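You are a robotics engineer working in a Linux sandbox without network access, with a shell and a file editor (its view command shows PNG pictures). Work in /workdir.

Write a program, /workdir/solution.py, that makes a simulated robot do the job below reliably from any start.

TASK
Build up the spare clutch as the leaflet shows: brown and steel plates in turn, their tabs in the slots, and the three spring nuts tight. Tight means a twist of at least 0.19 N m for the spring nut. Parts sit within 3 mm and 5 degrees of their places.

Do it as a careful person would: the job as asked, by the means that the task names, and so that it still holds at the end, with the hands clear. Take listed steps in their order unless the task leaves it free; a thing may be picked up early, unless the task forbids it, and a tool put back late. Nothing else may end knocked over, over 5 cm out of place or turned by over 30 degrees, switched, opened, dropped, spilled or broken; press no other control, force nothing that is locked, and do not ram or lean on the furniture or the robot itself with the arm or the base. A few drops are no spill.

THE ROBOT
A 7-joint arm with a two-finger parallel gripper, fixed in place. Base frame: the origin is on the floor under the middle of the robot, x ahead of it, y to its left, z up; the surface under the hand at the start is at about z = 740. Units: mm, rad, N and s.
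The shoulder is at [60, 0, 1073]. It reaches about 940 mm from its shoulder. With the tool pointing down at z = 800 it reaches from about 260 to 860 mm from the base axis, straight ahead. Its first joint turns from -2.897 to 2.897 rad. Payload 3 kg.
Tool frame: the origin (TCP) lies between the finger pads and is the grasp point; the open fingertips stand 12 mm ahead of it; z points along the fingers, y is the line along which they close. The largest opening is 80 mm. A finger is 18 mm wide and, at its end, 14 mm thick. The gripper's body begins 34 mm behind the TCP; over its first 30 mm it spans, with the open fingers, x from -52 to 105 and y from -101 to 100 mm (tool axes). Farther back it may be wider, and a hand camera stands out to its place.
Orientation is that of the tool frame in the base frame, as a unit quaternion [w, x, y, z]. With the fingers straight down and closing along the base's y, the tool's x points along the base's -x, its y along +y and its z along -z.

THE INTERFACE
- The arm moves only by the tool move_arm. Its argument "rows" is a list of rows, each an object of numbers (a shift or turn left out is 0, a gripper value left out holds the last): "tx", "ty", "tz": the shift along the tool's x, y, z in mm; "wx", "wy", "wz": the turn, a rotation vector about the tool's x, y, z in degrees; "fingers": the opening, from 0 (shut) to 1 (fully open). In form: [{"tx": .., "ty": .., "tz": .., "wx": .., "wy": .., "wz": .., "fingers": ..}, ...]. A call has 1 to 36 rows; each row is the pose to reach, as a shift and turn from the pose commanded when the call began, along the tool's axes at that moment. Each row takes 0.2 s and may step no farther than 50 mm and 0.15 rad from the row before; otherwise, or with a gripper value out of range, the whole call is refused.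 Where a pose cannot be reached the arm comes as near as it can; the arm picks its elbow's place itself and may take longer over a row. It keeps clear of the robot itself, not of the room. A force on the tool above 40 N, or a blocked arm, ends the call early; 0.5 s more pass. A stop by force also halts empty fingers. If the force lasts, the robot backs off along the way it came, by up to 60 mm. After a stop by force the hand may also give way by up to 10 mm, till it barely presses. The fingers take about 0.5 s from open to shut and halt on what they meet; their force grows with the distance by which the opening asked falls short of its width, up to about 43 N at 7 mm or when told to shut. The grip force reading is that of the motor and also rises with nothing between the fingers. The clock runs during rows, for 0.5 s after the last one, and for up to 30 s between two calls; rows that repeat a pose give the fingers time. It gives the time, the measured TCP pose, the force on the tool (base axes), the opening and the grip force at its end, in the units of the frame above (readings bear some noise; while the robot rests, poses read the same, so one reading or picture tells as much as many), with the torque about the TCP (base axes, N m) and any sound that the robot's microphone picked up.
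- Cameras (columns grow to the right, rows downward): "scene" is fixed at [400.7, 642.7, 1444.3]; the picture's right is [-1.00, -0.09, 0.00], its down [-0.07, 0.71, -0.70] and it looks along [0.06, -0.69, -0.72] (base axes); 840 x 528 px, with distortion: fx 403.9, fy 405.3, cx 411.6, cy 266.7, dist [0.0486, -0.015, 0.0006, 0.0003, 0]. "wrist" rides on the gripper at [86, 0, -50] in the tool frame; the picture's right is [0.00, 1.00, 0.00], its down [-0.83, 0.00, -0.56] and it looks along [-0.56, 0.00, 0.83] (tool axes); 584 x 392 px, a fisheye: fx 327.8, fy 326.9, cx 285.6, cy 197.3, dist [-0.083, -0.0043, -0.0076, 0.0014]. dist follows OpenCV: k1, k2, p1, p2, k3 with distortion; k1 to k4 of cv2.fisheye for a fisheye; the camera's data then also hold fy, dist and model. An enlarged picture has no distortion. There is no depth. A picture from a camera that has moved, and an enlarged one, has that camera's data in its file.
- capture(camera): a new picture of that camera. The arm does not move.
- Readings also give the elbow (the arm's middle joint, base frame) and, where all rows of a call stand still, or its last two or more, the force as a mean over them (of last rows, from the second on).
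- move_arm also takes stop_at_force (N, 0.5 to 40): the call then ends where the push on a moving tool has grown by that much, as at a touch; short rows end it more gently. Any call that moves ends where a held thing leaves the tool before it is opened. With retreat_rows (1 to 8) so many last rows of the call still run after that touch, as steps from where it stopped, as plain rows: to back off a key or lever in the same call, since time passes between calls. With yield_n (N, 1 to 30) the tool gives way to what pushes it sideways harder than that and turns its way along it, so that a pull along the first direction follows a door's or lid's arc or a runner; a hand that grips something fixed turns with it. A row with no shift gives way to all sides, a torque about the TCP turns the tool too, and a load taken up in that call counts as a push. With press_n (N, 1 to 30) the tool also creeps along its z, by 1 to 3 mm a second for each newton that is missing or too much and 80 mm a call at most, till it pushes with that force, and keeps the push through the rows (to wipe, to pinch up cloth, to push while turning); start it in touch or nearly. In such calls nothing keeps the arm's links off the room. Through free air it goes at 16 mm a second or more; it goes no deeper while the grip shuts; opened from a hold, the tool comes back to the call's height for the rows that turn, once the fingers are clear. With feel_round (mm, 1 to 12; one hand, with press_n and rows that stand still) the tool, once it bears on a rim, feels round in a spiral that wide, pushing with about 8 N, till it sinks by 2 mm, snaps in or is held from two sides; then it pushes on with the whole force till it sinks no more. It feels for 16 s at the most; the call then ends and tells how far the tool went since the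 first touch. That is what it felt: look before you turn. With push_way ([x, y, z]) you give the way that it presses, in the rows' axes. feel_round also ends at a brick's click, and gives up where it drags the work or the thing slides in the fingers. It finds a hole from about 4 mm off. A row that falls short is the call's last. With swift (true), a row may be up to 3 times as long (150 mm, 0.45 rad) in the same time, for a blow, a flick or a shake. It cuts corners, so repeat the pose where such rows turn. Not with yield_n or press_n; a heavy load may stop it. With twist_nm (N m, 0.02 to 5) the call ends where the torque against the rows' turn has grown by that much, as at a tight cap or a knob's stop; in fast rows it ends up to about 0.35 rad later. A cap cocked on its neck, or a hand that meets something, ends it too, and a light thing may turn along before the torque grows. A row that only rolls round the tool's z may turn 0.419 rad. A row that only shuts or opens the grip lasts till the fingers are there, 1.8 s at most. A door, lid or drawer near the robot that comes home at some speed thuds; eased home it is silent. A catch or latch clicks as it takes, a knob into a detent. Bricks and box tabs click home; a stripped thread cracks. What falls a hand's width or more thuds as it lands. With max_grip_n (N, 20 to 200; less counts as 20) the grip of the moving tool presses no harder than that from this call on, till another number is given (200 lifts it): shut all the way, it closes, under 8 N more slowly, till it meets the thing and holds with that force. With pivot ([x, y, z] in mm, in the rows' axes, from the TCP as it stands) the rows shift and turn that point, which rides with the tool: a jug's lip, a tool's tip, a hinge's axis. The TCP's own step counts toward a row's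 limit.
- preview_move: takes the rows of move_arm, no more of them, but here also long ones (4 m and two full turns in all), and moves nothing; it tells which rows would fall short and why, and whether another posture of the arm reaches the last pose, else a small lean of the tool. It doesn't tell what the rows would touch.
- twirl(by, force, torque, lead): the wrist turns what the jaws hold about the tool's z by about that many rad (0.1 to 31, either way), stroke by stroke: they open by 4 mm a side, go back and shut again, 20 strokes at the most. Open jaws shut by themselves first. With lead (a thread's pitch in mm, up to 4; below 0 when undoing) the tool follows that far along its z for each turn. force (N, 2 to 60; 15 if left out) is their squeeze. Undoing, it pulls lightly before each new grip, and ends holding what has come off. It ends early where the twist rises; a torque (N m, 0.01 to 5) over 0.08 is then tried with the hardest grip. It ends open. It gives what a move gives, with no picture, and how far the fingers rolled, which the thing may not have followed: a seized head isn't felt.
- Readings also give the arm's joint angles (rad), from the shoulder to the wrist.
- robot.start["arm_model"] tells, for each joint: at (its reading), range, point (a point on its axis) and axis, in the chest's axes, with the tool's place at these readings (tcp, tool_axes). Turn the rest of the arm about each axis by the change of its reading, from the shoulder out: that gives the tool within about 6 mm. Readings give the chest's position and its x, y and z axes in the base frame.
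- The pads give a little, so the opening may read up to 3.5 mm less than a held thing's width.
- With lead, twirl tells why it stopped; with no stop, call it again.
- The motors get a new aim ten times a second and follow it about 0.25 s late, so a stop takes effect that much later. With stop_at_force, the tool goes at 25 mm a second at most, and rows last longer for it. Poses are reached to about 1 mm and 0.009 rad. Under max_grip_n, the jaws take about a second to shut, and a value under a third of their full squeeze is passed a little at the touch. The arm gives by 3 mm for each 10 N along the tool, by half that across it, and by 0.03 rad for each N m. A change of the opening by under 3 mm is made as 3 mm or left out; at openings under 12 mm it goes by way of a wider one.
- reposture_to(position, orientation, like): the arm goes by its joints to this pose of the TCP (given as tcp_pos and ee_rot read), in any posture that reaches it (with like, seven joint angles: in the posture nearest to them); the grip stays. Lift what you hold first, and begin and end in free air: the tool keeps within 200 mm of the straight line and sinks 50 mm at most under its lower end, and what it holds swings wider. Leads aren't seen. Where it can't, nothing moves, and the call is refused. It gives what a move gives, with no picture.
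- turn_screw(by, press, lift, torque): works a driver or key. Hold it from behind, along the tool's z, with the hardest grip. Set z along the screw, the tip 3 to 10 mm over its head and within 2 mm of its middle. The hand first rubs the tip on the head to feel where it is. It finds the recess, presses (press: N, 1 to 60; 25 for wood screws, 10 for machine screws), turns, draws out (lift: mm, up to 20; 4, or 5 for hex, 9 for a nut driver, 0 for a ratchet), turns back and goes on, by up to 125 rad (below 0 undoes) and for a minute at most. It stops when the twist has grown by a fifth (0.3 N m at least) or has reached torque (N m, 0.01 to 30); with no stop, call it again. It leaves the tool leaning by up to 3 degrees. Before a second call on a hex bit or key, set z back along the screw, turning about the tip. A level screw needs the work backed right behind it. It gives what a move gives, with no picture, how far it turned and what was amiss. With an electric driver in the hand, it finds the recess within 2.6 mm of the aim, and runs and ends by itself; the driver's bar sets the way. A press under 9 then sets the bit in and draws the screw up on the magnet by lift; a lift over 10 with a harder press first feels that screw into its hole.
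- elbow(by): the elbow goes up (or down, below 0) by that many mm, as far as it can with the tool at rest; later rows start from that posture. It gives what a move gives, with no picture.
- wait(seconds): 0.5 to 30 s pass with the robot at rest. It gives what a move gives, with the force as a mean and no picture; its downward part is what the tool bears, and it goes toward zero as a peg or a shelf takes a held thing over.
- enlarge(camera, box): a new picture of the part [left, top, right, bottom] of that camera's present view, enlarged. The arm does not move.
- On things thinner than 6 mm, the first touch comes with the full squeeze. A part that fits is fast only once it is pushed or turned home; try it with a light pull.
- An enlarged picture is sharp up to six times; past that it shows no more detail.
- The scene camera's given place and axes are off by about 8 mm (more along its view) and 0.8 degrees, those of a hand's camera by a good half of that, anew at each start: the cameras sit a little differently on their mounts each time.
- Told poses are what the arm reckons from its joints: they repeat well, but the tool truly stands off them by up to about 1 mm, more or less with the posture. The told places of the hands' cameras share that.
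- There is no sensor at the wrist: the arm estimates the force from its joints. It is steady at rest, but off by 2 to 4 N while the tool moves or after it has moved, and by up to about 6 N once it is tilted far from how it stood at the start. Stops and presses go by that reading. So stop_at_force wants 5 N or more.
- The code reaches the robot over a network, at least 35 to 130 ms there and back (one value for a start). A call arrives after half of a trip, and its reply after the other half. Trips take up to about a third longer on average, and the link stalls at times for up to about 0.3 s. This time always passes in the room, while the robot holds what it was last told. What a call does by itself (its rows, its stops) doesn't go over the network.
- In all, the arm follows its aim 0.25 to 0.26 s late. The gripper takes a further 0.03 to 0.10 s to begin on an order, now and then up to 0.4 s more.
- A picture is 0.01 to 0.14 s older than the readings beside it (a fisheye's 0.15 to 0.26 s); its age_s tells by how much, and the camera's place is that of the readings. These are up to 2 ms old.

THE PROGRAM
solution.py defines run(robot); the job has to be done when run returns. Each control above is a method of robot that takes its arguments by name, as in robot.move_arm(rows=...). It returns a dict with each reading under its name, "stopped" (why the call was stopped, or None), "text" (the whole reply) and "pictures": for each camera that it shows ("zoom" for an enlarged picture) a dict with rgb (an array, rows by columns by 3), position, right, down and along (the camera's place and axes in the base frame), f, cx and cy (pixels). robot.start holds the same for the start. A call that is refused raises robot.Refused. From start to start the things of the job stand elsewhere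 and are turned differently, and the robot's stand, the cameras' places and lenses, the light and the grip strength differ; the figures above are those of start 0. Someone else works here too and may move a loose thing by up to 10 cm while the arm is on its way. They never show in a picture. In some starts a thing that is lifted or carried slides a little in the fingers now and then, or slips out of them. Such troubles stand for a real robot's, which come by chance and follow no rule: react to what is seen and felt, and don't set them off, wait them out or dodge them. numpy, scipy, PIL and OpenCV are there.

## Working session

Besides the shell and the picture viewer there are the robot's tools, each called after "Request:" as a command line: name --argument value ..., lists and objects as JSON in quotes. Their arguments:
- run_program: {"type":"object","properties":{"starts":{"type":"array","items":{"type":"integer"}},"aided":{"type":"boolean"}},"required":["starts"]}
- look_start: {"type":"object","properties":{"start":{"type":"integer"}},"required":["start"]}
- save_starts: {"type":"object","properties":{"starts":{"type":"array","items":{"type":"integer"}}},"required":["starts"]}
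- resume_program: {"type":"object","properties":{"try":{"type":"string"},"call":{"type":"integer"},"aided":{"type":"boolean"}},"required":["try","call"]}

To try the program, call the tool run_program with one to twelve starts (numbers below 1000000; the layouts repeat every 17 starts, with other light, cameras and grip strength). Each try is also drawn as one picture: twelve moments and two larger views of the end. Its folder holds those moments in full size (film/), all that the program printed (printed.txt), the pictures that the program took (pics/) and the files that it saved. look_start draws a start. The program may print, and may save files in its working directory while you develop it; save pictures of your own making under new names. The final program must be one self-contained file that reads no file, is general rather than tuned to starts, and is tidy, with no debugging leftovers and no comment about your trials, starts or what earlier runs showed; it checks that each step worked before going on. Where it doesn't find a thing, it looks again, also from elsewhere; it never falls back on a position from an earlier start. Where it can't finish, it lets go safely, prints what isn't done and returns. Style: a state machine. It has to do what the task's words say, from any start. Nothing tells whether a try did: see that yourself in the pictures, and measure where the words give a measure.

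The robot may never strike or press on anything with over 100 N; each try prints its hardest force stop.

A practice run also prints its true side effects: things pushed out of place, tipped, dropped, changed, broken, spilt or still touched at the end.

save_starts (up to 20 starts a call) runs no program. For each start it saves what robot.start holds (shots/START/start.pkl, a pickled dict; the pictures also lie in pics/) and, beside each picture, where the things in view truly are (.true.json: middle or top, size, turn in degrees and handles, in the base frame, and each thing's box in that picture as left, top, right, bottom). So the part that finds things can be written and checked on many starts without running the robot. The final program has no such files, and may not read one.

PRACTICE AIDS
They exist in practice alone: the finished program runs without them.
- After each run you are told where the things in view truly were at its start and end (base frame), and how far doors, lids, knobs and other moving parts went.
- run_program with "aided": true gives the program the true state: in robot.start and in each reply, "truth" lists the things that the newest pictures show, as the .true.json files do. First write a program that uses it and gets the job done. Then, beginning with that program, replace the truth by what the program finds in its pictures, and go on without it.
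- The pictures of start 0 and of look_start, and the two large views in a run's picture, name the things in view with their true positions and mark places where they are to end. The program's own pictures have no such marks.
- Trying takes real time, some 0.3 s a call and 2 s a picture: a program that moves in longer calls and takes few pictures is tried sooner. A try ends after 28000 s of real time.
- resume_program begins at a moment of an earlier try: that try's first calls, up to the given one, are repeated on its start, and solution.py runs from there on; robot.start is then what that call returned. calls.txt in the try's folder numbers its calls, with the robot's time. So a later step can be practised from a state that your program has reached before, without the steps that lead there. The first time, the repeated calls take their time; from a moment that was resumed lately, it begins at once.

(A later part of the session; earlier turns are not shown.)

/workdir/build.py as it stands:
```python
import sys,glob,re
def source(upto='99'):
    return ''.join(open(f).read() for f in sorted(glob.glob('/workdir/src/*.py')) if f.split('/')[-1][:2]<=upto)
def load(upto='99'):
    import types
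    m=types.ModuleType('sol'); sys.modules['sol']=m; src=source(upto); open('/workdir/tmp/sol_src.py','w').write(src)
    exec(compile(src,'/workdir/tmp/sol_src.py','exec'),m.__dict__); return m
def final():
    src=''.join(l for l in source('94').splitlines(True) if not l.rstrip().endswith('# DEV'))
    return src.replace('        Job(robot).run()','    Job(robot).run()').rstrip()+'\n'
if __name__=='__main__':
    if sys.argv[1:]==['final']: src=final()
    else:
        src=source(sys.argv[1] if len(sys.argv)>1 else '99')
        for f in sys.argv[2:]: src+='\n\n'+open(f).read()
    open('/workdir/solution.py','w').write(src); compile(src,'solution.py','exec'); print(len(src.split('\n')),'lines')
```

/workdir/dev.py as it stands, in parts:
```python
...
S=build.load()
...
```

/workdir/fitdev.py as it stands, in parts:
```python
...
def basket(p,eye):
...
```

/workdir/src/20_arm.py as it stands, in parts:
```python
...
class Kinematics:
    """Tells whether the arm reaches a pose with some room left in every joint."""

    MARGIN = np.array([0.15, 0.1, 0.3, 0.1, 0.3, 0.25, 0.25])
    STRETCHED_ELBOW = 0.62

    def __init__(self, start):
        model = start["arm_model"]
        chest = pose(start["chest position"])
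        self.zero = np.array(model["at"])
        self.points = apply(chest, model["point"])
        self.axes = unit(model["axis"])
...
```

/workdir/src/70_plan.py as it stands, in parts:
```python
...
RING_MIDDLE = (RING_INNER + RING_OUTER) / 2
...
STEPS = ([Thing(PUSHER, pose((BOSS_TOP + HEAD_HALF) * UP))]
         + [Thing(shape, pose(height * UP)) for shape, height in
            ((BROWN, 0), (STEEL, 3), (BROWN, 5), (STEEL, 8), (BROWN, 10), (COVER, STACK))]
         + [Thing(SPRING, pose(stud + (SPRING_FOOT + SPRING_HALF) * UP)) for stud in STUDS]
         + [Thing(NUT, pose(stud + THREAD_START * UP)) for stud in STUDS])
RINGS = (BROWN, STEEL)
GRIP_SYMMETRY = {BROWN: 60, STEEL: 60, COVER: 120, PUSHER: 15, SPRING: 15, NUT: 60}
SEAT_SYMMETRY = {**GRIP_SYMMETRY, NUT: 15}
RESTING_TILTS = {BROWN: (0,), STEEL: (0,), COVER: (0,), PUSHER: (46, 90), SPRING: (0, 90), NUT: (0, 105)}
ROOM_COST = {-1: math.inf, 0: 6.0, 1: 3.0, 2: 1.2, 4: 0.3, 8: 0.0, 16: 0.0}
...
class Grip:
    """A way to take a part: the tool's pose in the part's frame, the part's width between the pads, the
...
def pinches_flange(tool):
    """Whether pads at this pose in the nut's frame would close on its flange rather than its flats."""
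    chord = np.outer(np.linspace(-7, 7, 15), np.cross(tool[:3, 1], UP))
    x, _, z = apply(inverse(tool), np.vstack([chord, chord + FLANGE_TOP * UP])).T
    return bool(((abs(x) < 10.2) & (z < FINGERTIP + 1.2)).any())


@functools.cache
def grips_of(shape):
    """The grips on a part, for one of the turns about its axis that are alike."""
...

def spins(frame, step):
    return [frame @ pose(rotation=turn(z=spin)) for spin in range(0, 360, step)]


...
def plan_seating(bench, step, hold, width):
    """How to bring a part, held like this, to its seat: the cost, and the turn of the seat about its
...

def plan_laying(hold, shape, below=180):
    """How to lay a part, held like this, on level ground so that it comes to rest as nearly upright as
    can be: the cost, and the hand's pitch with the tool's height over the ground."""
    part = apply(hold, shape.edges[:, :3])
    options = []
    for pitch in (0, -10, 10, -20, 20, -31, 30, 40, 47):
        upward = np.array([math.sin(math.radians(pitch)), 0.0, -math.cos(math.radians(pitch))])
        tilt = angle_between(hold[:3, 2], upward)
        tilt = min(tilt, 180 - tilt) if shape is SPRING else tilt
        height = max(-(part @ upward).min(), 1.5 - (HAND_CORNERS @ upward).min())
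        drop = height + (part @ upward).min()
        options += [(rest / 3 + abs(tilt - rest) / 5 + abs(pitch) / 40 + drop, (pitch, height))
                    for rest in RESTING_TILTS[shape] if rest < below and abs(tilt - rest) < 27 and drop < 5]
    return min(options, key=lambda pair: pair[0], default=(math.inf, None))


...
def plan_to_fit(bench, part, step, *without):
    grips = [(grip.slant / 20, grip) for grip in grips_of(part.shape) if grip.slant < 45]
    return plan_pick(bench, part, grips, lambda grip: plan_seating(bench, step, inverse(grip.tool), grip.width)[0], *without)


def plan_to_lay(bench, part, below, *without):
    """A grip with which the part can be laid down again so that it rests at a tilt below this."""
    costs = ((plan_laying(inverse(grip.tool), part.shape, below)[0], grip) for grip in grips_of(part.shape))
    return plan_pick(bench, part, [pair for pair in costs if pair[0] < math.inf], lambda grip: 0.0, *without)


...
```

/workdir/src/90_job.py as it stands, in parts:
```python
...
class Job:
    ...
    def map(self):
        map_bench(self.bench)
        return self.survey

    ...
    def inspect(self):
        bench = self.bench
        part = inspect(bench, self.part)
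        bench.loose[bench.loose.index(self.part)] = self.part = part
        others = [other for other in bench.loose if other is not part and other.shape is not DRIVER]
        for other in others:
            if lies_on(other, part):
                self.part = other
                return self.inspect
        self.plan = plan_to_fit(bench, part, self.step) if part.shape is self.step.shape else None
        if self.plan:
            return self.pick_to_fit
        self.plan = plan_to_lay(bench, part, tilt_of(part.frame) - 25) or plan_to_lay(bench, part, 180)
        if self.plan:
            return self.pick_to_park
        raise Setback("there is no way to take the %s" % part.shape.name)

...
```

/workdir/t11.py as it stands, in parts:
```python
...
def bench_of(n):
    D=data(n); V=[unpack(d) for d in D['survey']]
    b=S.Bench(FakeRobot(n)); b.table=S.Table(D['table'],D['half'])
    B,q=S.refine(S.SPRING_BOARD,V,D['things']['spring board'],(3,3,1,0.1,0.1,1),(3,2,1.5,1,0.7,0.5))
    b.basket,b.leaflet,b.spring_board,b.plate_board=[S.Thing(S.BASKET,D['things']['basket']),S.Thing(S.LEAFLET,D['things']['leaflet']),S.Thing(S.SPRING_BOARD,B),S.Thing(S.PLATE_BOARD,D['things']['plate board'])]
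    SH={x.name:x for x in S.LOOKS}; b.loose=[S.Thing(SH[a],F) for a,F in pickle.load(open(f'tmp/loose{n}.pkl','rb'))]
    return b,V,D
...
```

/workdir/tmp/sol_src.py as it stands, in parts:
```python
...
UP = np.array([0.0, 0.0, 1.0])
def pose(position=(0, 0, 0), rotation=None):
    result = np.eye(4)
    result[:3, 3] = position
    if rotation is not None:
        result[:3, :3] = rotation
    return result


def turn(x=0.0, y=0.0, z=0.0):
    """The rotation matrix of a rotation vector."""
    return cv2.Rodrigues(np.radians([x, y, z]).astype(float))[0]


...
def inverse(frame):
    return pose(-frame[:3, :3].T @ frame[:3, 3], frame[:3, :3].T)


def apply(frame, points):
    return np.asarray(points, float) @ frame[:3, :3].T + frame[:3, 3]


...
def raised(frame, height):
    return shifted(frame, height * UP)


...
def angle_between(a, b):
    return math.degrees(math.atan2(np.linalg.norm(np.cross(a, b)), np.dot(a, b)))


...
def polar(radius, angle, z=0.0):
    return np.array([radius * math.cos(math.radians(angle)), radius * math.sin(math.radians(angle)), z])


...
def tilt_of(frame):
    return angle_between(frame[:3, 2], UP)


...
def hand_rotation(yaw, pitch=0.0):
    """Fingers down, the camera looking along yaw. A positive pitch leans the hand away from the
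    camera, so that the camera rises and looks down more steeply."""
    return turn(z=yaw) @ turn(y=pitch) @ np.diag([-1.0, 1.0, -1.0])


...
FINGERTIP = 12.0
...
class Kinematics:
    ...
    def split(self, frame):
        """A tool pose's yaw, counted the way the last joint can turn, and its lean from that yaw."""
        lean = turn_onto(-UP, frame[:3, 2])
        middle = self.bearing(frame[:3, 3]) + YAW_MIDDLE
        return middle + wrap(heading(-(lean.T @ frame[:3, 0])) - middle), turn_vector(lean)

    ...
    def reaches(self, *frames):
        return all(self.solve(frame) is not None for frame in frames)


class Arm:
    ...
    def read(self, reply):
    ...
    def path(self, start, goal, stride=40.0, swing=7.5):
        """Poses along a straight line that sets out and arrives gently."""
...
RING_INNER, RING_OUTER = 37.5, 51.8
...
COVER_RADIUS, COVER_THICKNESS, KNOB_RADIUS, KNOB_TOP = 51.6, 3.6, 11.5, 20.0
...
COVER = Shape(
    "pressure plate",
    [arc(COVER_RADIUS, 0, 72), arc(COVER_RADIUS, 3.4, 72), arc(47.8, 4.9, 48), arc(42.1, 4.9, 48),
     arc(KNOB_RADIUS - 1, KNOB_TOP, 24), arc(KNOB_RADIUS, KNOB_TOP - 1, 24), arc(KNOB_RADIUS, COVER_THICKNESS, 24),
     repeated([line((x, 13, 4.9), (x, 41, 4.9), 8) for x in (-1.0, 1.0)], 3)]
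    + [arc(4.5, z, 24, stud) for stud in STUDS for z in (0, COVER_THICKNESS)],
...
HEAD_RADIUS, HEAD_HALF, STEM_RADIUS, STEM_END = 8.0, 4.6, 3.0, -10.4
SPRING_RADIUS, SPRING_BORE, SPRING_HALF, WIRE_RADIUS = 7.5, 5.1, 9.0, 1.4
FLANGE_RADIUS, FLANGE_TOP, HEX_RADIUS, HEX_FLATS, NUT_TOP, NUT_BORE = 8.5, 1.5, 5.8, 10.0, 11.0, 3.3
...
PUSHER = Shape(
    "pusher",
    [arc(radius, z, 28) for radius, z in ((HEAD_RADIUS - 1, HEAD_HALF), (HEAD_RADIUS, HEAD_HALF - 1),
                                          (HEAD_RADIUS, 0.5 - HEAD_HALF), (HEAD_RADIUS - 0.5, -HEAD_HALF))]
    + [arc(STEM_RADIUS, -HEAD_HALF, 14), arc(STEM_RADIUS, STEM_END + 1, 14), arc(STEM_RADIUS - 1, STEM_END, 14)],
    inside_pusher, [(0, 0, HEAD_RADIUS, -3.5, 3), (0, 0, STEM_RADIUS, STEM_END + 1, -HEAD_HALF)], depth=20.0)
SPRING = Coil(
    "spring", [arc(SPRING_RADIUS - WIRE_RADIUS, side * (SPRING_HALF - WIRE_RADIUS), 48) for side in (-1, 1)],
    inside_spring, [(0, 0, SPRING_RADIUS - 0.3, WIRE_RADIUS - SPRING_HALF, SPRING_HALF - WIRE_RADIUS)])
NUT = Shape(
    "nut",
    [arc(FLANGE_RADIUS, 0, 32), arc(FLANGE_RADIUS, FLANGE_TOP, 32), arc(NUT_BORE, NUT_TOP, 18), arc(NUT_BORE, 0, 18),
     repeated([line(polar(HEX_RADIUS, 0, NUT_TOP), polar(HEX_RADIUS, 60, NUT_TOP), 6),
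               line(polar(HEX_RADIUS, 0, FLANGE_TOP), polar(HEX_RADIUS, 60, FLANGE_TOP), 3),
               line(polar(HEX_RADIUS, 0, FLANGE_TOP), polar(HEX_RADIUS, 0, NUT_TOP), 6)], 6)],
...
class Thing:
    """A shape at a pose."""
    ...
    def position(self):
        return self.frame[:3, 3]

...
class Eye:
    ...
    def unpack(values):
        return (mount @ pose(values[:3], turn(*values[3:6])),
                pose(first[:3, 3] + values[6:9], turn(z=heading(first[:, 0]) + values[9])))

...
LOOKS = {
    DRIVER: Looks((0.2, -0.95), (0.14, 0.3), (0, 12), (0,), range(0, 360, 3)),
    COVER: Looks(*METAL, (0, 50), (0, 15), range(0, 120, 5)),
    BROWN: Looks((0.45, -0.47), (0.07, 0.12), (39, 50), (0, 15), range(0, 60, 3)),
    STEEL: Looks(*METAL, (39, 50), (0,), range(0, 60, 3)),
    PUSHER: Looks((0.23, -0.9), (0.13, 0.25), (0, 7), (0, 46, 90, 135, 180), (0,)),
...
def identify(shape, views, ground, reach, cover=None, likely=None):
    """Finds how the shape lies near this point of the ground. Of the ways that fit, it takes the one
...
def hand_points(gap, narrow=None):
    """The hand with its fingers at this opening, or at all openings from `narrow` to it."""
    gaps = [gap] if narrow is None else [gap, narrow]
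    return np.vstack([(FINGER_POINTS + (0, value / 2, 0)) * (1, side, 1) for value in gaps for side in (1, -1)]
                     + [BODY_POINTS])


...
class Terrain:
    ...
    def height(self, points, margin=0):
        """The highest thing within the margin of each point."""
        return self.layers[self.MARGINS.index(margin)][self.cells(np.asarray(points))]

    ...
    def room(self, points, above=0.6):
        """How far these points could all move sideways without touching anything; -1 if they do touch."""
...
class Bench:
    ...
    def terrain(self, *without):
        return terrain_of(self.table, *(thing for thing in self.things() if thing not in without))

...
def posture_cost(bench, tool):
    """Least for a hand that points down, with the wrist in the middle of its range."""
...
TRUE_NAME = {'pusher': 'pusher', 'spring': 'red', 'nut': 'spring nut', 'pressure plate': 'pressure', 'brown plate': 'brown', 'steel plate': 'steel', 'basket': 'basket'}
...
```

View /workdir/tmp/m.png

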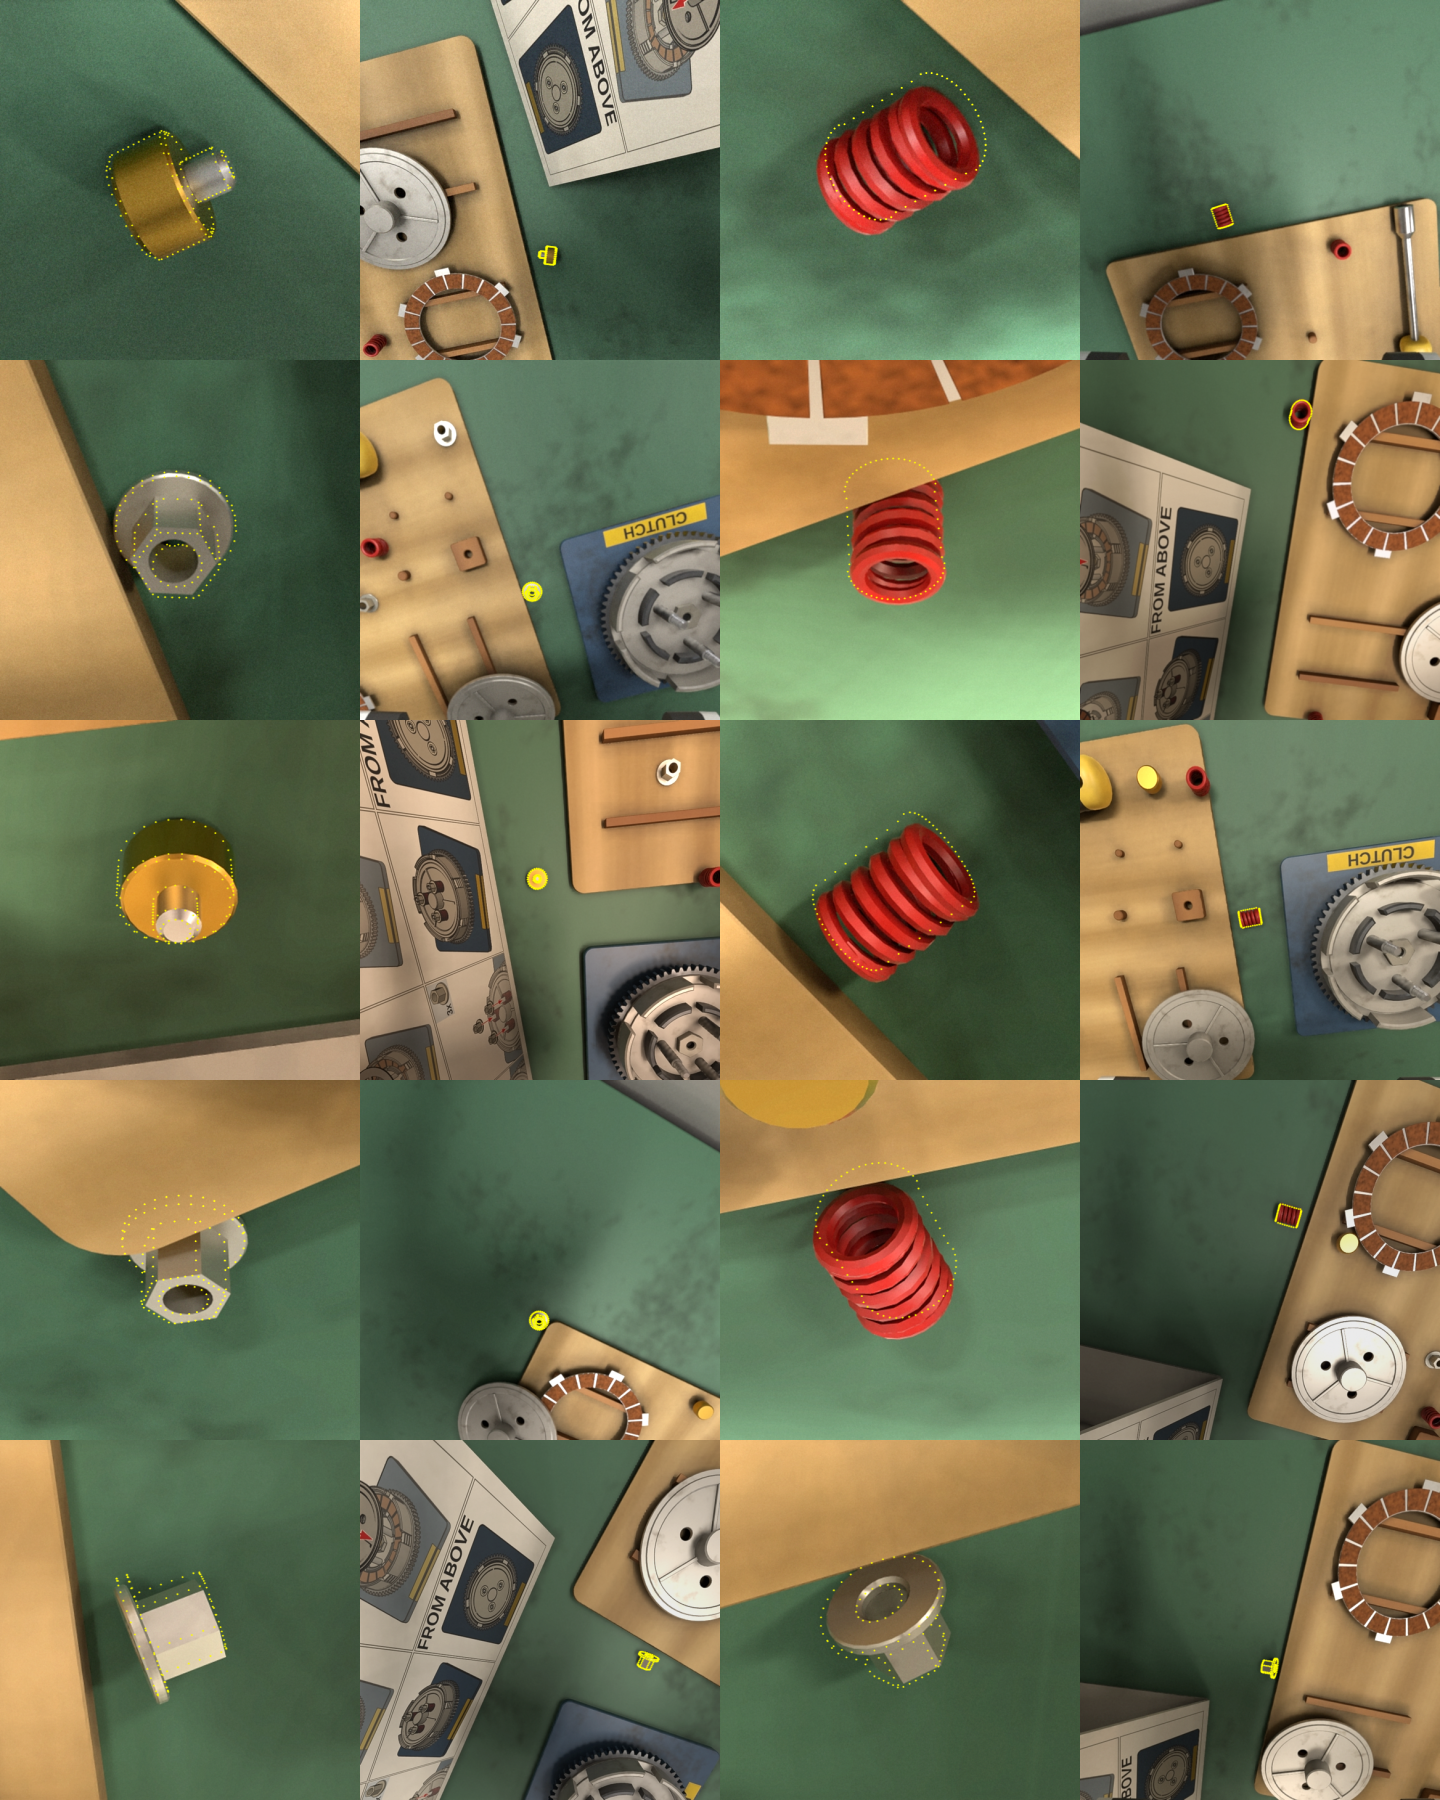

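```bash
cd /workdir && python3 - <<'EOF'
s=open('src/70_plan.py').read()
old=s[s.index('@functools.cache\ndef grips_of'):s.index('def spins(')]
new='''def grip_places(shape):
    """Where a part can be taken: a frame on it with y along the closing line, the part's width there,
    the angles at which the hand may stand about that line, and how awkward the place is."""
    if shape in RINGS:
        return [(pose(polar(RING_MIDDLE, 30 + aside), turn(z=30 + aside + side)), RING_OUTER - RING_INNER,
                 range(-20, 21, 10), abs(aside) / 10) for aside in (0, -10, 10) for side in (90, -90)]
    if shape is COVER:
        return [(pose(12.5 * UP, turn(z=spin)), 2 * KNOB_RADIUS, range(-40, 41, 10), 0.0) for spin in range(0, 120, 15)]
    all_round, (bottom, top) = range(-180, 180, 10), {PUSHER: (STEM_END, HEAD_HALF), NUT: (0, NUT_TOP),
                                                      SPRING: (-SPRING_HALF, SPRING_HALF)}[shape]
    places = [(pose((top + bottom) / 2 * UP, turn(x=side)), top - bottom, range(0, GRIP_SYMMETRY[shape], 15), 3.0)
              for side in (90, -90)]
    if shape is NUT:
        places += [(pose(height * UP, turn(z=spin)), HEX_FLATS, range(-40, 41, 10) if spin else all_round, abs(spin) / 8 + cost)
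                   for spin in (0, -12, 12, -24, 24) for height, cost in ((7.0, 0.0), (9.5, 2.0))]
        return places + [(pose(FLANGE_TOP / 2 * UP, turn(z=spin)), 2 * FLANGE_RADIUS, all_round, 3.0)
                         for spin in range(0, 60, 15)]
    radius, shift = (HEAD_RADIUS, 2.5) if shape is PUSHER else (SPRING_RADIUS, 4.5)
    return places + [(pose(height * UP), 2 * radius, all_round, cost) for height, cost in ((0, 0), (shift, 1.5), (-shift, 1.5))]


@functools.cache
def grips_of(shape):
    """The grips on a part, for one of the turns about its axis that are alike."""
    offsets, depths = (0, -3, 3, -5.5, 5.5), {3.5: 0.0, 2.0: 0.8}
    if shape in RINGS:
        offsets, depths = (0,), {3.0: 0.0, 1.5: 2.0, -0.7: 6.0}
    grips = []
    for frame, width, slants, cost in grip_places(shape):
        for slant, offset, depth in itertools.product(slants, offsets, depths):
            tool = frame @ pose(rotation=hand_rotation(0, slant)) @ pose((-offset, 0, depth - FINGERTIP))
            if width != HEX_FLATS or not pinches_flange(tool):
                grips += [Grip(tool, width, width + spare, cost + extra + abs(offset) / 6 + depths[depth])
                          for spare, extra in ((14.0, 0.0), (8.0, 1.5))]
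    return grips


'''
s=s.replace(old,new)
s=s.replace('PUSHER: (46, 90), SPRING: (0, 90), NUT: (0, 105)}','PUSHER: (46, 90, 180), SPRING: (0, 90), NUT: (0, 105, 180)}')
open('src/70_plan.py','w').write(s)
EOF
cat > t12.py <<'EOF'
# refine cached loose poses with close views, plan
from t11 import *
for n in map(int,sys.argv[1:]):
    b,V,D=bench_of(n); f=f'tmp/close{n}.pkl'; SH={x.name:x for x in S.LOOKS}
    if os.path.exists(f): b.loose=[S.Thing(SH[a],F) for a,F in pickle.load(open(f,'rb'))]
    else:
        for i,p in enumerate(b.loose):
            vs=[x for x in D['parts'] if np.linalg.norm(x[1]-S.apply(p.frame,sum(p.shape.bounds)/2))<7 and S.TRUE_NAME[p.shape.name] in x[0]] if p.shape is not S.DRIVER else []
            if vs:
                T=b.terrain(p); g=np.r_[p.position[:2],min(p.position[2],T.height(p.position+S.polar(S.LOOKS[p.shape].radii[0],45)))]
                fr,q=S.identify(p.shape,[unpack(d) for d in vs[0][4]],g,14,T.buries,p.frame); b.loose[i]=S.Thing(p.shape,fr)
                if abs(S.tilt_of(fr)-vs[0][3])>5 or q<0.5: print('  odd',n,p.shape.name,q,S.tilt_of(fr),vs[0][3])
            elif p.shape is not S.DRIVER: print('  no close view',n,p.shape.name,p.position)
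        pickle.dump([(x.shape.name,x.frame) for x in b.loose],open(f,'wb'))
    print('start',n); ALL=list(b.loose); order=[s.shape for s in S.STEPS]
    for p in ALL:
        if p.shape is S.DRIVER: continue
        k=order.index(p.shape)
        b.fitted=[S.Thing(s.shape,b.basket.frame@s.frame) for s in S.STEPS[:k]]
        b.loose=[o for o in ALL if o.shape is S.DRIVER or order.index(o.shape)>=k]
        t=time.time(); plan=S.plan_to_fit(b,p,S.STEPS[k]); how='fit'
        if not plan: plan=S.plan_to_lay(b,p,S.tilt_of(p.frame)-25) or S.plan_to_lay(b,p,190); how='lay'
        if plan and how=='fit' and plan[0].slant<1 and S.tilt_of(p.frame)<20 and time.time()-t<5: continue
        if plan:
            g,T=plan; H=S.inverse(g.tool)
            extra=S.plan_seating(b,S.STEPS[k],H,g.width) if how=='fit' else S.plan_laying(H,p.shape)
            print('  %-14s tilt %3.0f r %3.0f %s slant %3.0f lean %3.0f w %.0f open %.0f cost %.1f room %d seq %.1f %s %.1fs'%(p.shape.name,S.tilt_of(p.frame),np.hypot(*p.position[:2]),how,g.slant,S.angle_between(T[:3,2],-S.UP),g.width,g.opening,g.cost,b.terrain().room(S.apply(T,S.hand_points(g.opening))),extra[0],np.round(extra[1] if how=='lay' else extra[1][1],1),time.time()-t))
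        else: print('  %-14s tilt %3.0f NO PLAN %.1fs'%(p.shape.name,S.tilt_of(p.frame),time.time()-t))
EOF
sed -i 's/plan_to_lay(bench, part, 180)/plan_to_lay(bench, part)/' src/90_job.py; sed -i 's/def plan_laying(hold, shape, below=180)/def plan_laying(hold, shape, below=math.inf)/; s/def plan_to_lay(bench, part, below, \*without)/def plan_to_lay(bench, part, below=math.inf, *without)/' src/70_plan.py
(python3 t12.py 0 1 2 3 4 5 > tmp/a.txt 2>&1 &  python3 t12.py 6 7 8 9 11 12 15 > tmp/b.txt 2>&1; wait); cat tmp/a.txt tmp/b.txt
```

```text
start 0
  pusher         tilt 180 r 687 lay slant 160 lean  20 w 16 open 30 cost 2.3 room 4 seq 35.8 [47.  16.5] 1.8s
start 1
  pusher         tilt  90 NO PLAN 3.3s
start 2
  pressure plate tilt  15 r 855 fit slant  20 lean  15 w 23 open 37 cost 1.7 room 4 seq 2.3 0.0 3.4s
  pusher         tilt   0 r 899 fit slant  20 lean  20 w 16 open 30 cost 1.7 room 4 seq 4.4 0.5 16.8s
  spring         tilt  89 r 912 lay slant 120 lean  31 w 15 open 29 cost 1.7 room 4 seq 30.8 [30.  17.5] 3.7s
  nut            tilt   0 r 736 fit slant  10 lean  10 w 10 open 24 cost 3.9 room 2 seq 1.6 0.0 2.7s
start 3
  pressure plate tilt  12 r 897 fit slant  30 lean  26 w 23 open 37 cost 1.3 room 4 seq 7.4 0.0 5.1s
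  pusher         tilt 180 r 544 lay slant 160 lean  20 w 16 open 30 cost 0.8 room 4 seq 36.5 [47.  16.3] 1.6s
  nut            tilt  36 r 544 fit slant  20 lean  18 w 10 open 24 cost 1.3 room 4 seq 2.0 0.0 2.8s
start 4
  spring         tilt   1 r 885 fit slant  20 lean  20 w 15 open 29 cost 0.5 room 4 seq 2.0 0.0 5.4s
start 5
  pusher         tilt  90 r 804 lay slant  90 lean   5 w 16 open 30 cost 0.8 room 4 seq 18.7 [-31.   17.5] 1.0s
  nut            tilt  39 r 471 fit slant   0 lean  39 w 10 open 24 cost 2.0 room 4 seq 0.0 0.0 1.2s
start 6
  pusher         tilt   1 r 604 fit slant   0 lean   1 w 16 open 30 cost 0.9 room 4 seq 3.1 0.0 5.8s
start 7
  pusher         tilt   0 r 697 fit slant   0 lean   0 w 16 open 30 cost 0.9 room 4 seq 3.1 0.0 6.0s
  spring         tilt  88 r 867 lay slant  50 lean  38 w 15 open 29 cost 3.2 room 2 seq 4.6 [-31.   19.2] 1.3s
  spring         tilt   3 r 929 fit slant  30 lean  32 w 15 open 29 cost 3.2 room 4 seq 2.7 0.0 7.3s
start 8
  pusher         tilt 180 r 846 lay slant 160 lean  20 w 16 open 30 cost 2.3 room 4 seq 35.8 [47.  16.5] 1.4s
  spring         tilt  88 r 534 lay slant 130 lean  42 w 15 open 29 cost 3.2 room 4 seq 4.6 [-31.   19.2] 1.2s
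  nut            tilt 106 r 581 lay slant 110 lean   8 w 17 open 31 cost 3.9 room 4 seq 36.0 [ 0.  16.7] 2.6s
start 9
  spring         tilt  90 r 638 lay slant 110 lean  21 w 15 open 29 cost 3.2 room 4 seq 5.8 [47.  16.3] 1.1s
  nut            tilt 105 r 833 lay slant 110 lean   9 w 17 open 31 cost 4.7 room 1 seq 36.0 [ 0.  18.7] 3.9s
start 11
  pressure plate tilt  17 r 833 fit slant  10 lean  15 w 23 open 37 cost 0.9 room 4 seq 1.8 0.0 2.9s
  pusher         tilt   0 r 751 fit slant   0 lean   0 w 16 open 30 cost 0.9 room 4 seq 3.2 0.0 5.2s
  spring         tilt  88 r 548 lay slant  60 lean  28 w 15 open 29 cost 0.8 room 4 seq 4.4 [47.  16.3] 1.3s
  nut            tilt   0 r 900 fit slant  20 lean  20 w 10 open 24 cost 4.7 room 2 seq 2.0 0.0 11.3s
start 12
  spring         tilt   1 r 379 fit slant  10 lean   9 w 15 open 29 cost 0.9 room 4 seq 1.6 0.0 2.9s
start 15
  pusher         tilt   0 r 865 lay slant  20 lean  20 w 16 open 30 cost 0.9 room 2 seq 17.6 [20.  15.9] 9.0s
  spring         tilt  86 NO PLAN 4.4s
  nut            tilt 103 r 771 lay slant 110 lean  10 w 10 open 18 cost 5.2 room 2 seq 36.0 [ 0.  15.7] 2.6s
```

```bash
cd /workdir && cat > t13.py <<'EOF'
from t11 import *
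for arg in sys.argv[1:]:
    n,name,tilt=arg.split(':'); n=int(n); b,V,D=bench_of(n); SH={x.name:x for x in S.LOOKS}
    b.loose=[S.Thing(SH[a],F) for a,F in pickle.load(open(f'tmp/close{n}.pkl','rb'))]
    p=[p for p in b.loose if p.shape.name==name and abs(S.tilt_of(p.frame)-float(tilt))<1.0][0]
    order=[s.shape for s in S.STEPS]; k=order.index(p.shape); b.loose=[o for o in b.loose if o.shape is S.DRIVER or order.index(o.shape)>=k]
    T=b.terrain(); R=[]
    print(arg,p.position,'in board',S.apply(S.inverse(b.spring_board.frame),p.position),'axis',b.spring_board.frame[:3,:3].T@p.axis,'in leaflet',S.apply(S.inverse(b.leaflet.frame),p.position),'table',b.table.height,b.spring_board.position)
    for fr in S.spins(p.frame,S.GRIP_SYMMETRY[p.shape]):
        for g in S.grips_of(p.shape):
            tool=fr@g.tool
            if tool[2,2]>-0.5 or S.posture_cost(b,tool)==np.inf or g.opening-g.width>10: continue
            H=S.hand_points(g.opening); P=S.apply(tool,H); l=T.height(P)+0.6-P[:,2]
            R.append((l.max(),H[l.argmax()],tool,g,T.height(P[l.argmax()])))
    R.sort(key=lambda r:r[0]); c=0
    for l,h,tool,g,z in R:
        if c<12 and b.reaches(tool): c+=1; print('  lift %.1f'%l,h.round(),'z %.0f'%z,'w',g.width,'pitch %.0f roll %.0f'%(np.degrees(np.arctan2(tool[2,0],-tool[2,2])),np.degrees(np.arcsin(tool[2,1]))),b.reaches(S.raised(tool,45)))
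        if c>=12: break
    print('  free',sum(r[0]<0 for r in R))
EOF
python3 t13.py 1:pusher:90 15:spring:86
```

```text
1:pusher:90 [798.73 299.41 747.82] in board [ 29.92 171.05  -0.56] axis [0.33 0.94 0.  ] in leaflet [ -16.07 -267.25    7.59] table 739.8791575134318 [645.82 217.1  748.47]
  lift 0.2 [  9. -26.  12.] z 740 w 16.0 pitch -20 roll 10 True
  lift 0.2 [-9. 26. 12.] z 740 w 16.0 pitch 20 roll -10 True
  lift 0.3 [  9. -26.  12.] z 740 w 16.0 pitch -20 roll 10 True
  lift 0.3 [-9. 26. 12.] z 740 w 16.0 pitch 20 roll -10 True
  lift 0.3 [ -9. -26.  12.] z 740 w 16.0 pitch 40 roll 5 True
  lift 0.7 [  23. -104.  -31.] z 788 w 16.0 pitch 40 roll 5 True
  lift 1.1 [  9. -26.  12.] z 740 w 16.0 pitch -20 roll 10 True
  lift 1.1 [-9. 26. 12.] z 740 w 16.0 pitch 20 roll -10 True
  lift 1.1 [  9. -26.  12.] z 740 w 16.0 pitch -20 roll 10 True
  lift 1.1 [-9. 26. 12.] z 740 w 16.0 pitch 20 roll -10 True
  lift 1.1 [  9. -26.  12.] z 740 w 16.0 pitch -20 roll 10 True
  lift 1.1 [-9. 26. 12.] z 740 w 16.0 pitch 20 roll -10 True
  free 0
15:spring:86 [859.12 316.13 748.05] in board [ 38.04 168.23  -1.7 ] axis [ 0.02 -1.    0.08] in leaflet [ -23.83 -362.82    7.29] table 740.8452743477084 [703.82 241.11 749.5 ]
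  lift 0.9 [ 98.  -5. -43.] z 758 w 15.0 pitch -26 roll -10 True
  lift 1.2 [ 98.  -5. -43.] z 758 w 15.0 pitch -26 roll -10 True
  lift 1.6 [ 98.  -5. -43.] z 758 w 15.0 pitch -26 roll -10 True
  lift 1.9 [ 98.  -5. -43.] z 758 w 15.0 pitch -26 roll -10 True
  lift 2.2 [ 98.  -5. -43.] z 758 w 15.0 pitch -26 roll -10 True
  lift 2.3 [ 98.  -5. -43.] z 758 w 15.0 pitch -26 roll -10 True
  lift 2.6 [ 98.  -5. -43.] z 758 w 15.0 pitch -26 roll -10 True
  lift 2.6 [ 98. -10. -43.] z 758 w 15.0 pitch -26 roll 5 True
  lift 2.6 [ 98.  -5. -43.] z 758 w 15.0 pitch -26 roll -10 True
  lift 2.9 [ 98.  -5. -43.] z 758 w 15.0 pitch -26 roll -10 True
  lift 3.2 [ 98.  -5. -43.] z 758 w 15.0 pitch -26 roll -10 True
  lift 3.3 [ 98.  -5. -43.] z 758 w 15.0 pitch -26 roll -10 True
  free 150
```

```bash
cd /workdir && python3 - <<'EOF'
import pickle,numpy as np
np.set_printoptions(precision=3,suppress=True)
st=pickle.load(open('shots/0/start.pkl','rb'))
m=st['arm_model']; print(np.array(m['range']).T, m['at']); print(st["joints allow a turn about the tool's z of"] if "joints allow a turn about the tool's z of" in st else None)
st,L=pickle.load(open('runs/011_start0/log.pkl','rb'))
for n,kw,r in L[:40:4]:
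    if 'joint angles' in r: print(r['joint angles'],r["joints allow a turn about the tool's z of"])
EOF
```

```text
[[-2.862 -1.728 -2.862  0.105 -2.862 -0.576 -3.648]
 [ 2.862  1.728  2.862  3.037  2.862  3.124  2.077]] [0.39095, -0.74037, -0.16808, 2.71399, -0.1213, 1.16344, 0.31521]
None
[0.058, 0.634, -0.459, 1.724, 0.276, 1.119, -0.218] [2.618, -3.665]
[-0.012, 0.679, -0.314, 1.965, 0.379, 0.555, -0.698] [3.142, -3.84]Traceback (most recent call last):
  File "<stdin>", line 7, in <module>
KeyError: "joints allow a turn about the tool's z of"
```

```bash
cd /workdir && python3 - <<'EOF'
s=open('src/70_plan.py').read()
s=s.replace('''    return places + [(pose(height * UP), 2 * radius, all_round, cost) for height, cost in ((0, 0), (shift, 1.5), (-shift, 1.5))]
''','''    across = [slant for slant in all_round if 45 < abs(slant) < 135]
    return places + [(pose(height * UP, turn(z=spin)), 2 * radius, across if spin else all_round, cost)
                     for height, cost in ((0, 0.0), (shift, 1.5), (-shift, 1.5)) for spin in (0, -5, 5)]
''')
open('src/70_plan.py','w').write(s)
s=open('src/20_arm.py').read()
s=s.replace('[0.15, 0.1, 0.3, 0.1, 0.3, 0.25, 0.25]','[0.15, 0.1, 0.3, 0.1, 0.3, 0.25, 0.1]')
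open('src/20_arm.py','w').write(s)
EOF
(python3 t12.py 1 > tmp/a.txt 2>&1 &  python3 t12.py 15 > tmp/b.txt 2>&1; wait); cat tmp/a.txt tmp/b.txt; python3 build.py
```

```text
start 1
  pusher         tilt  90 r 853 lay slant 120 lean  31 w 16 open 30 cost 1.3 room 2 seq 21.9 [47.  17.9] 3.1s
start 15
  pusher         tilt   0 r 865 lay slant  20 lean  20 w 16 open 30 cost 0.9 room 2 seq 17.6 [20.  15.9] 11.7s
  spring         tilt  86 NO PLAN 12.5s
  nut            tilt 103 r 771 lay slant 110 lean  10 w 10 open 18 cost 5.2 room 2 seq 36.0 [ 0.  15.7] 2.6s
2058 lines
```

Request:
run_program --starts '[12]' --aided true

```text
start 12: the program ran to its end; ended at 641 s after 318 calls; force stops 0; side effects: cl nut2 is still touched; picture: runs/019_start12/film.png
truly, at the start (base frame, mm): clutch basket middle [581.0, -3.0, 785.0], turned 12.0 degrees; brown friction plate middle [428.0, 218.0, 758.0], turned -86.0 degrees; steel clutch plate middle [418.0, 364.0, 758.0], turned -86.0 degrees; brown friction plate middle [564.0, 374.0, 758.0], turned -86.0 degrees; steel clutch plate middle [574.0, 228.0, 758.0], turned -86.0 degrees; brown friction plate middle [590.0, -343.0, 758.0], turned -90.0 degrees; clutch pusher middle [534.0, -276.0, 756.0], turned -120.0 degrees; pressure plate middle [634.0, -189.0, 767.0], turned -61.0 degrees; red clutch spring middle [664.0, -291.0, 758.0], turned 94.0 degrees; red clutch spring middle [355.0, -133.0, 749.0], turned 77.0 degrees; red clutch spring middle [493.0, -417.0, 758.0], turned 145.0 degrees; spring nut middle [461.0, -251.0, 754.0], turned 66.0 degrees; spring nut middle [477.0, -348.0, 754.0], turned 61.0 degrees; spring nut middle [402.0, -123.0, 754.0], turned -42.0 degrees; yellow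 nut driver middle [397.0, -303.0, 764.0], turned -90.0 degrees; clutch spring board middle [515.0, -268.0, 750.0], turned -90.0 degrees
truly, at the end (base frame, mm): clutch basket middle [581.0, -3.0, 785.0], turned 12.0 degrees; brown friction plate middle [581.0, -3.0, 785.0], turned -168.0 degrees; steel clutch plate middle [581.0, -3.0, 792.0], turned -168.0 degrees; brown friction plate middle [581.0, -2.0, 795.0], turned -168.0 degrees; brown friction plate middle [580.0, -3.0, 790.0], turned 12.0 degrees; pressure plate middle [581.0, -3.0, 806.0], turned 12.0 degrees; red clutch spring middle [601.0, -9.0, 809.0], turned 79.0 degrees; red clutch spring middle [564.0, -18.0, 809.0], turned 94.0 degrees; red clutch spring middle [576.0, 19.0, 809.0], turned 96.0 degrees; spring nut middle [461.0, -251.0, 754.0], turned 66.0 degrees; spring nut middle [563.0, -18.0, 838.0], turned -17.0 degrees; clutch leaflet middle [823.0, 9.0, 873.0], turned -91.0 degrees; clutch spring board middle [515.0, -268.0, 750.0], turned -90.0 degrees; clutch plate board middle [496.0, 296.0, 748.0], turned -86.0 degrees; yellow nut driver middle [397.0, -303.0, 764.0], turned -90.0 degrees
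#115 basket basket v127 q 0.74 [580.9  -2.9 783.8] tilt 0.0 yaw -167.8 err [-0.1  0.1 -0.2] tilt 0 yaw 12.0
      to seat: off 0.40 askew 0.73 drop 0.0 entry 31.0
      seated short by -0.9 [ 1.3 -2.4  3.1] False
[52] check step 9 call 292 t 597 cpu 53
    #116 basket basket v128 q 0.78 [580.8  -2.7 784.2] tilt 0.0 yaw -167.7 err [-0.2  0.3  0.2] tilt 0 yaw 12.0
    #117 check spring v129 q 0.93 [575.6  19.3 808.9] tilt 1.2 yaw -167.7 err [-0.3  0.3 -0.4] tilt 0 yaw 96.0
      check off 0.86 askew 1.17 [ 0.35 -0.51 -0.59]
[54] inspect step 10 call 295 t 600 cpu 53
    #118 inspect nut v131 q 0.75 [ 402.  -123.4  748.9] tilt 0.2 yaw 48.3 err [ 0.  -0.4  0.3] tilt 0 yaw -42.0
[55] pick_to_fit step 10 call 299 t 608 cpu 56
    #119 pregrasp nut v132 q 0.83 [ 402.  -123.2  748.9] tilt 0.2 yaw 48.4 err [ 0.  -0.2  0.2] tilt 0 yaw -42.0
   grip nut gap 9.5 of 10.0 slant 0 tilt 0 short -0.2
    #120 held nut v133 q 0.84 [ 402.7 -123.4  777.9] tilt 0.7 yaw 48.5 err [ 0.7 -0.4 -0.8] tilt 0 yaw -42.0
      moved in hand [-1.01  0.15  0.61] [-0.1 -0.6 -0.3] gap 9.5
[56] fit step 10 call 306 t 624 cpu 56
      to seat: off 200.63 askew 0.73 drop 0.0 entry 7.7
    #121 held nut v134 q 0.87 [565.  -17.9 833.9] tilt 0.3 yaw 87.0 err [ 1.   0.1 -0.7] tilt 1 yaw -3.0
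      moved in hand [-0.36 -0.04  0.18] [ 0.2 -0.1  0.3] gap 9.5
    #122 basket basket v135 q 0.66 [580.8  -2.6 784.5] tilt 0.1 yaw -167.5 err [-0.2  0.3  0.5] tilt 0 yaw 12.0
      to seat: off 2.55 askew 0.34 drop 0.0 entry 7.7
    #123 held nut v136 q 0.86 [564.1 -16.9 833.4] tilt 0.2 yaw 27.7 err [ 1.1 -1.  -1.2] tilt 1 yaw -62.0
      moved in hand [ 0.45  0.01 -0.21] [-0.1  0.1 -0.2] gap 9.5
    #124 basket basket v137 q 0.71 [580.8  -2.5 784.7] tilt 0.0 yaw -167.8 err [-0.2  0.5  0.7] tilt 0 yaw 12.0
      to seat: off 2.63 askew 0.20 drop 0.0 entry 7.7
    #125 held nut v138 q 0.81 [565.  -17.3 831.5] tilt 0.3 yaw 101.8 err [ 1.   0.7 -1.2] tilt 1 yaw 12.0
      moved in hand [-0.49  0.04  0.25] [-0.1 -0.1 -0.1] gap 9.5
    #126 basket basket v139 q 0.64 [580.9  -2.8 785.6] tilt 0.0 yaw -167.6 err [-0.1  0.2  1.5] tilt 0 yaw 12.0
      to seat: off 1.35 askew 0.32 drop 0.0 entry 7.7
    #127 held nut v140 q 0.83 [564.  -17.6 832.2] tilt 0.3 yaw 73.1 err [ 1.   0.4 -0.4] tilt 1 yaw -17.0
      moved in hand [ 0.29  0.01 -0.17] [-0.1 -0.1 -0.1] gap 9.5
    #128 basket basket v141 q 0.35 [580.3  -2.6 785. ] tilt 0.0 yaw -167.9 err [-0.7  0.4  0.9] tilt 0 yaw 12.0
Setback: the basket is not where it was.
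```

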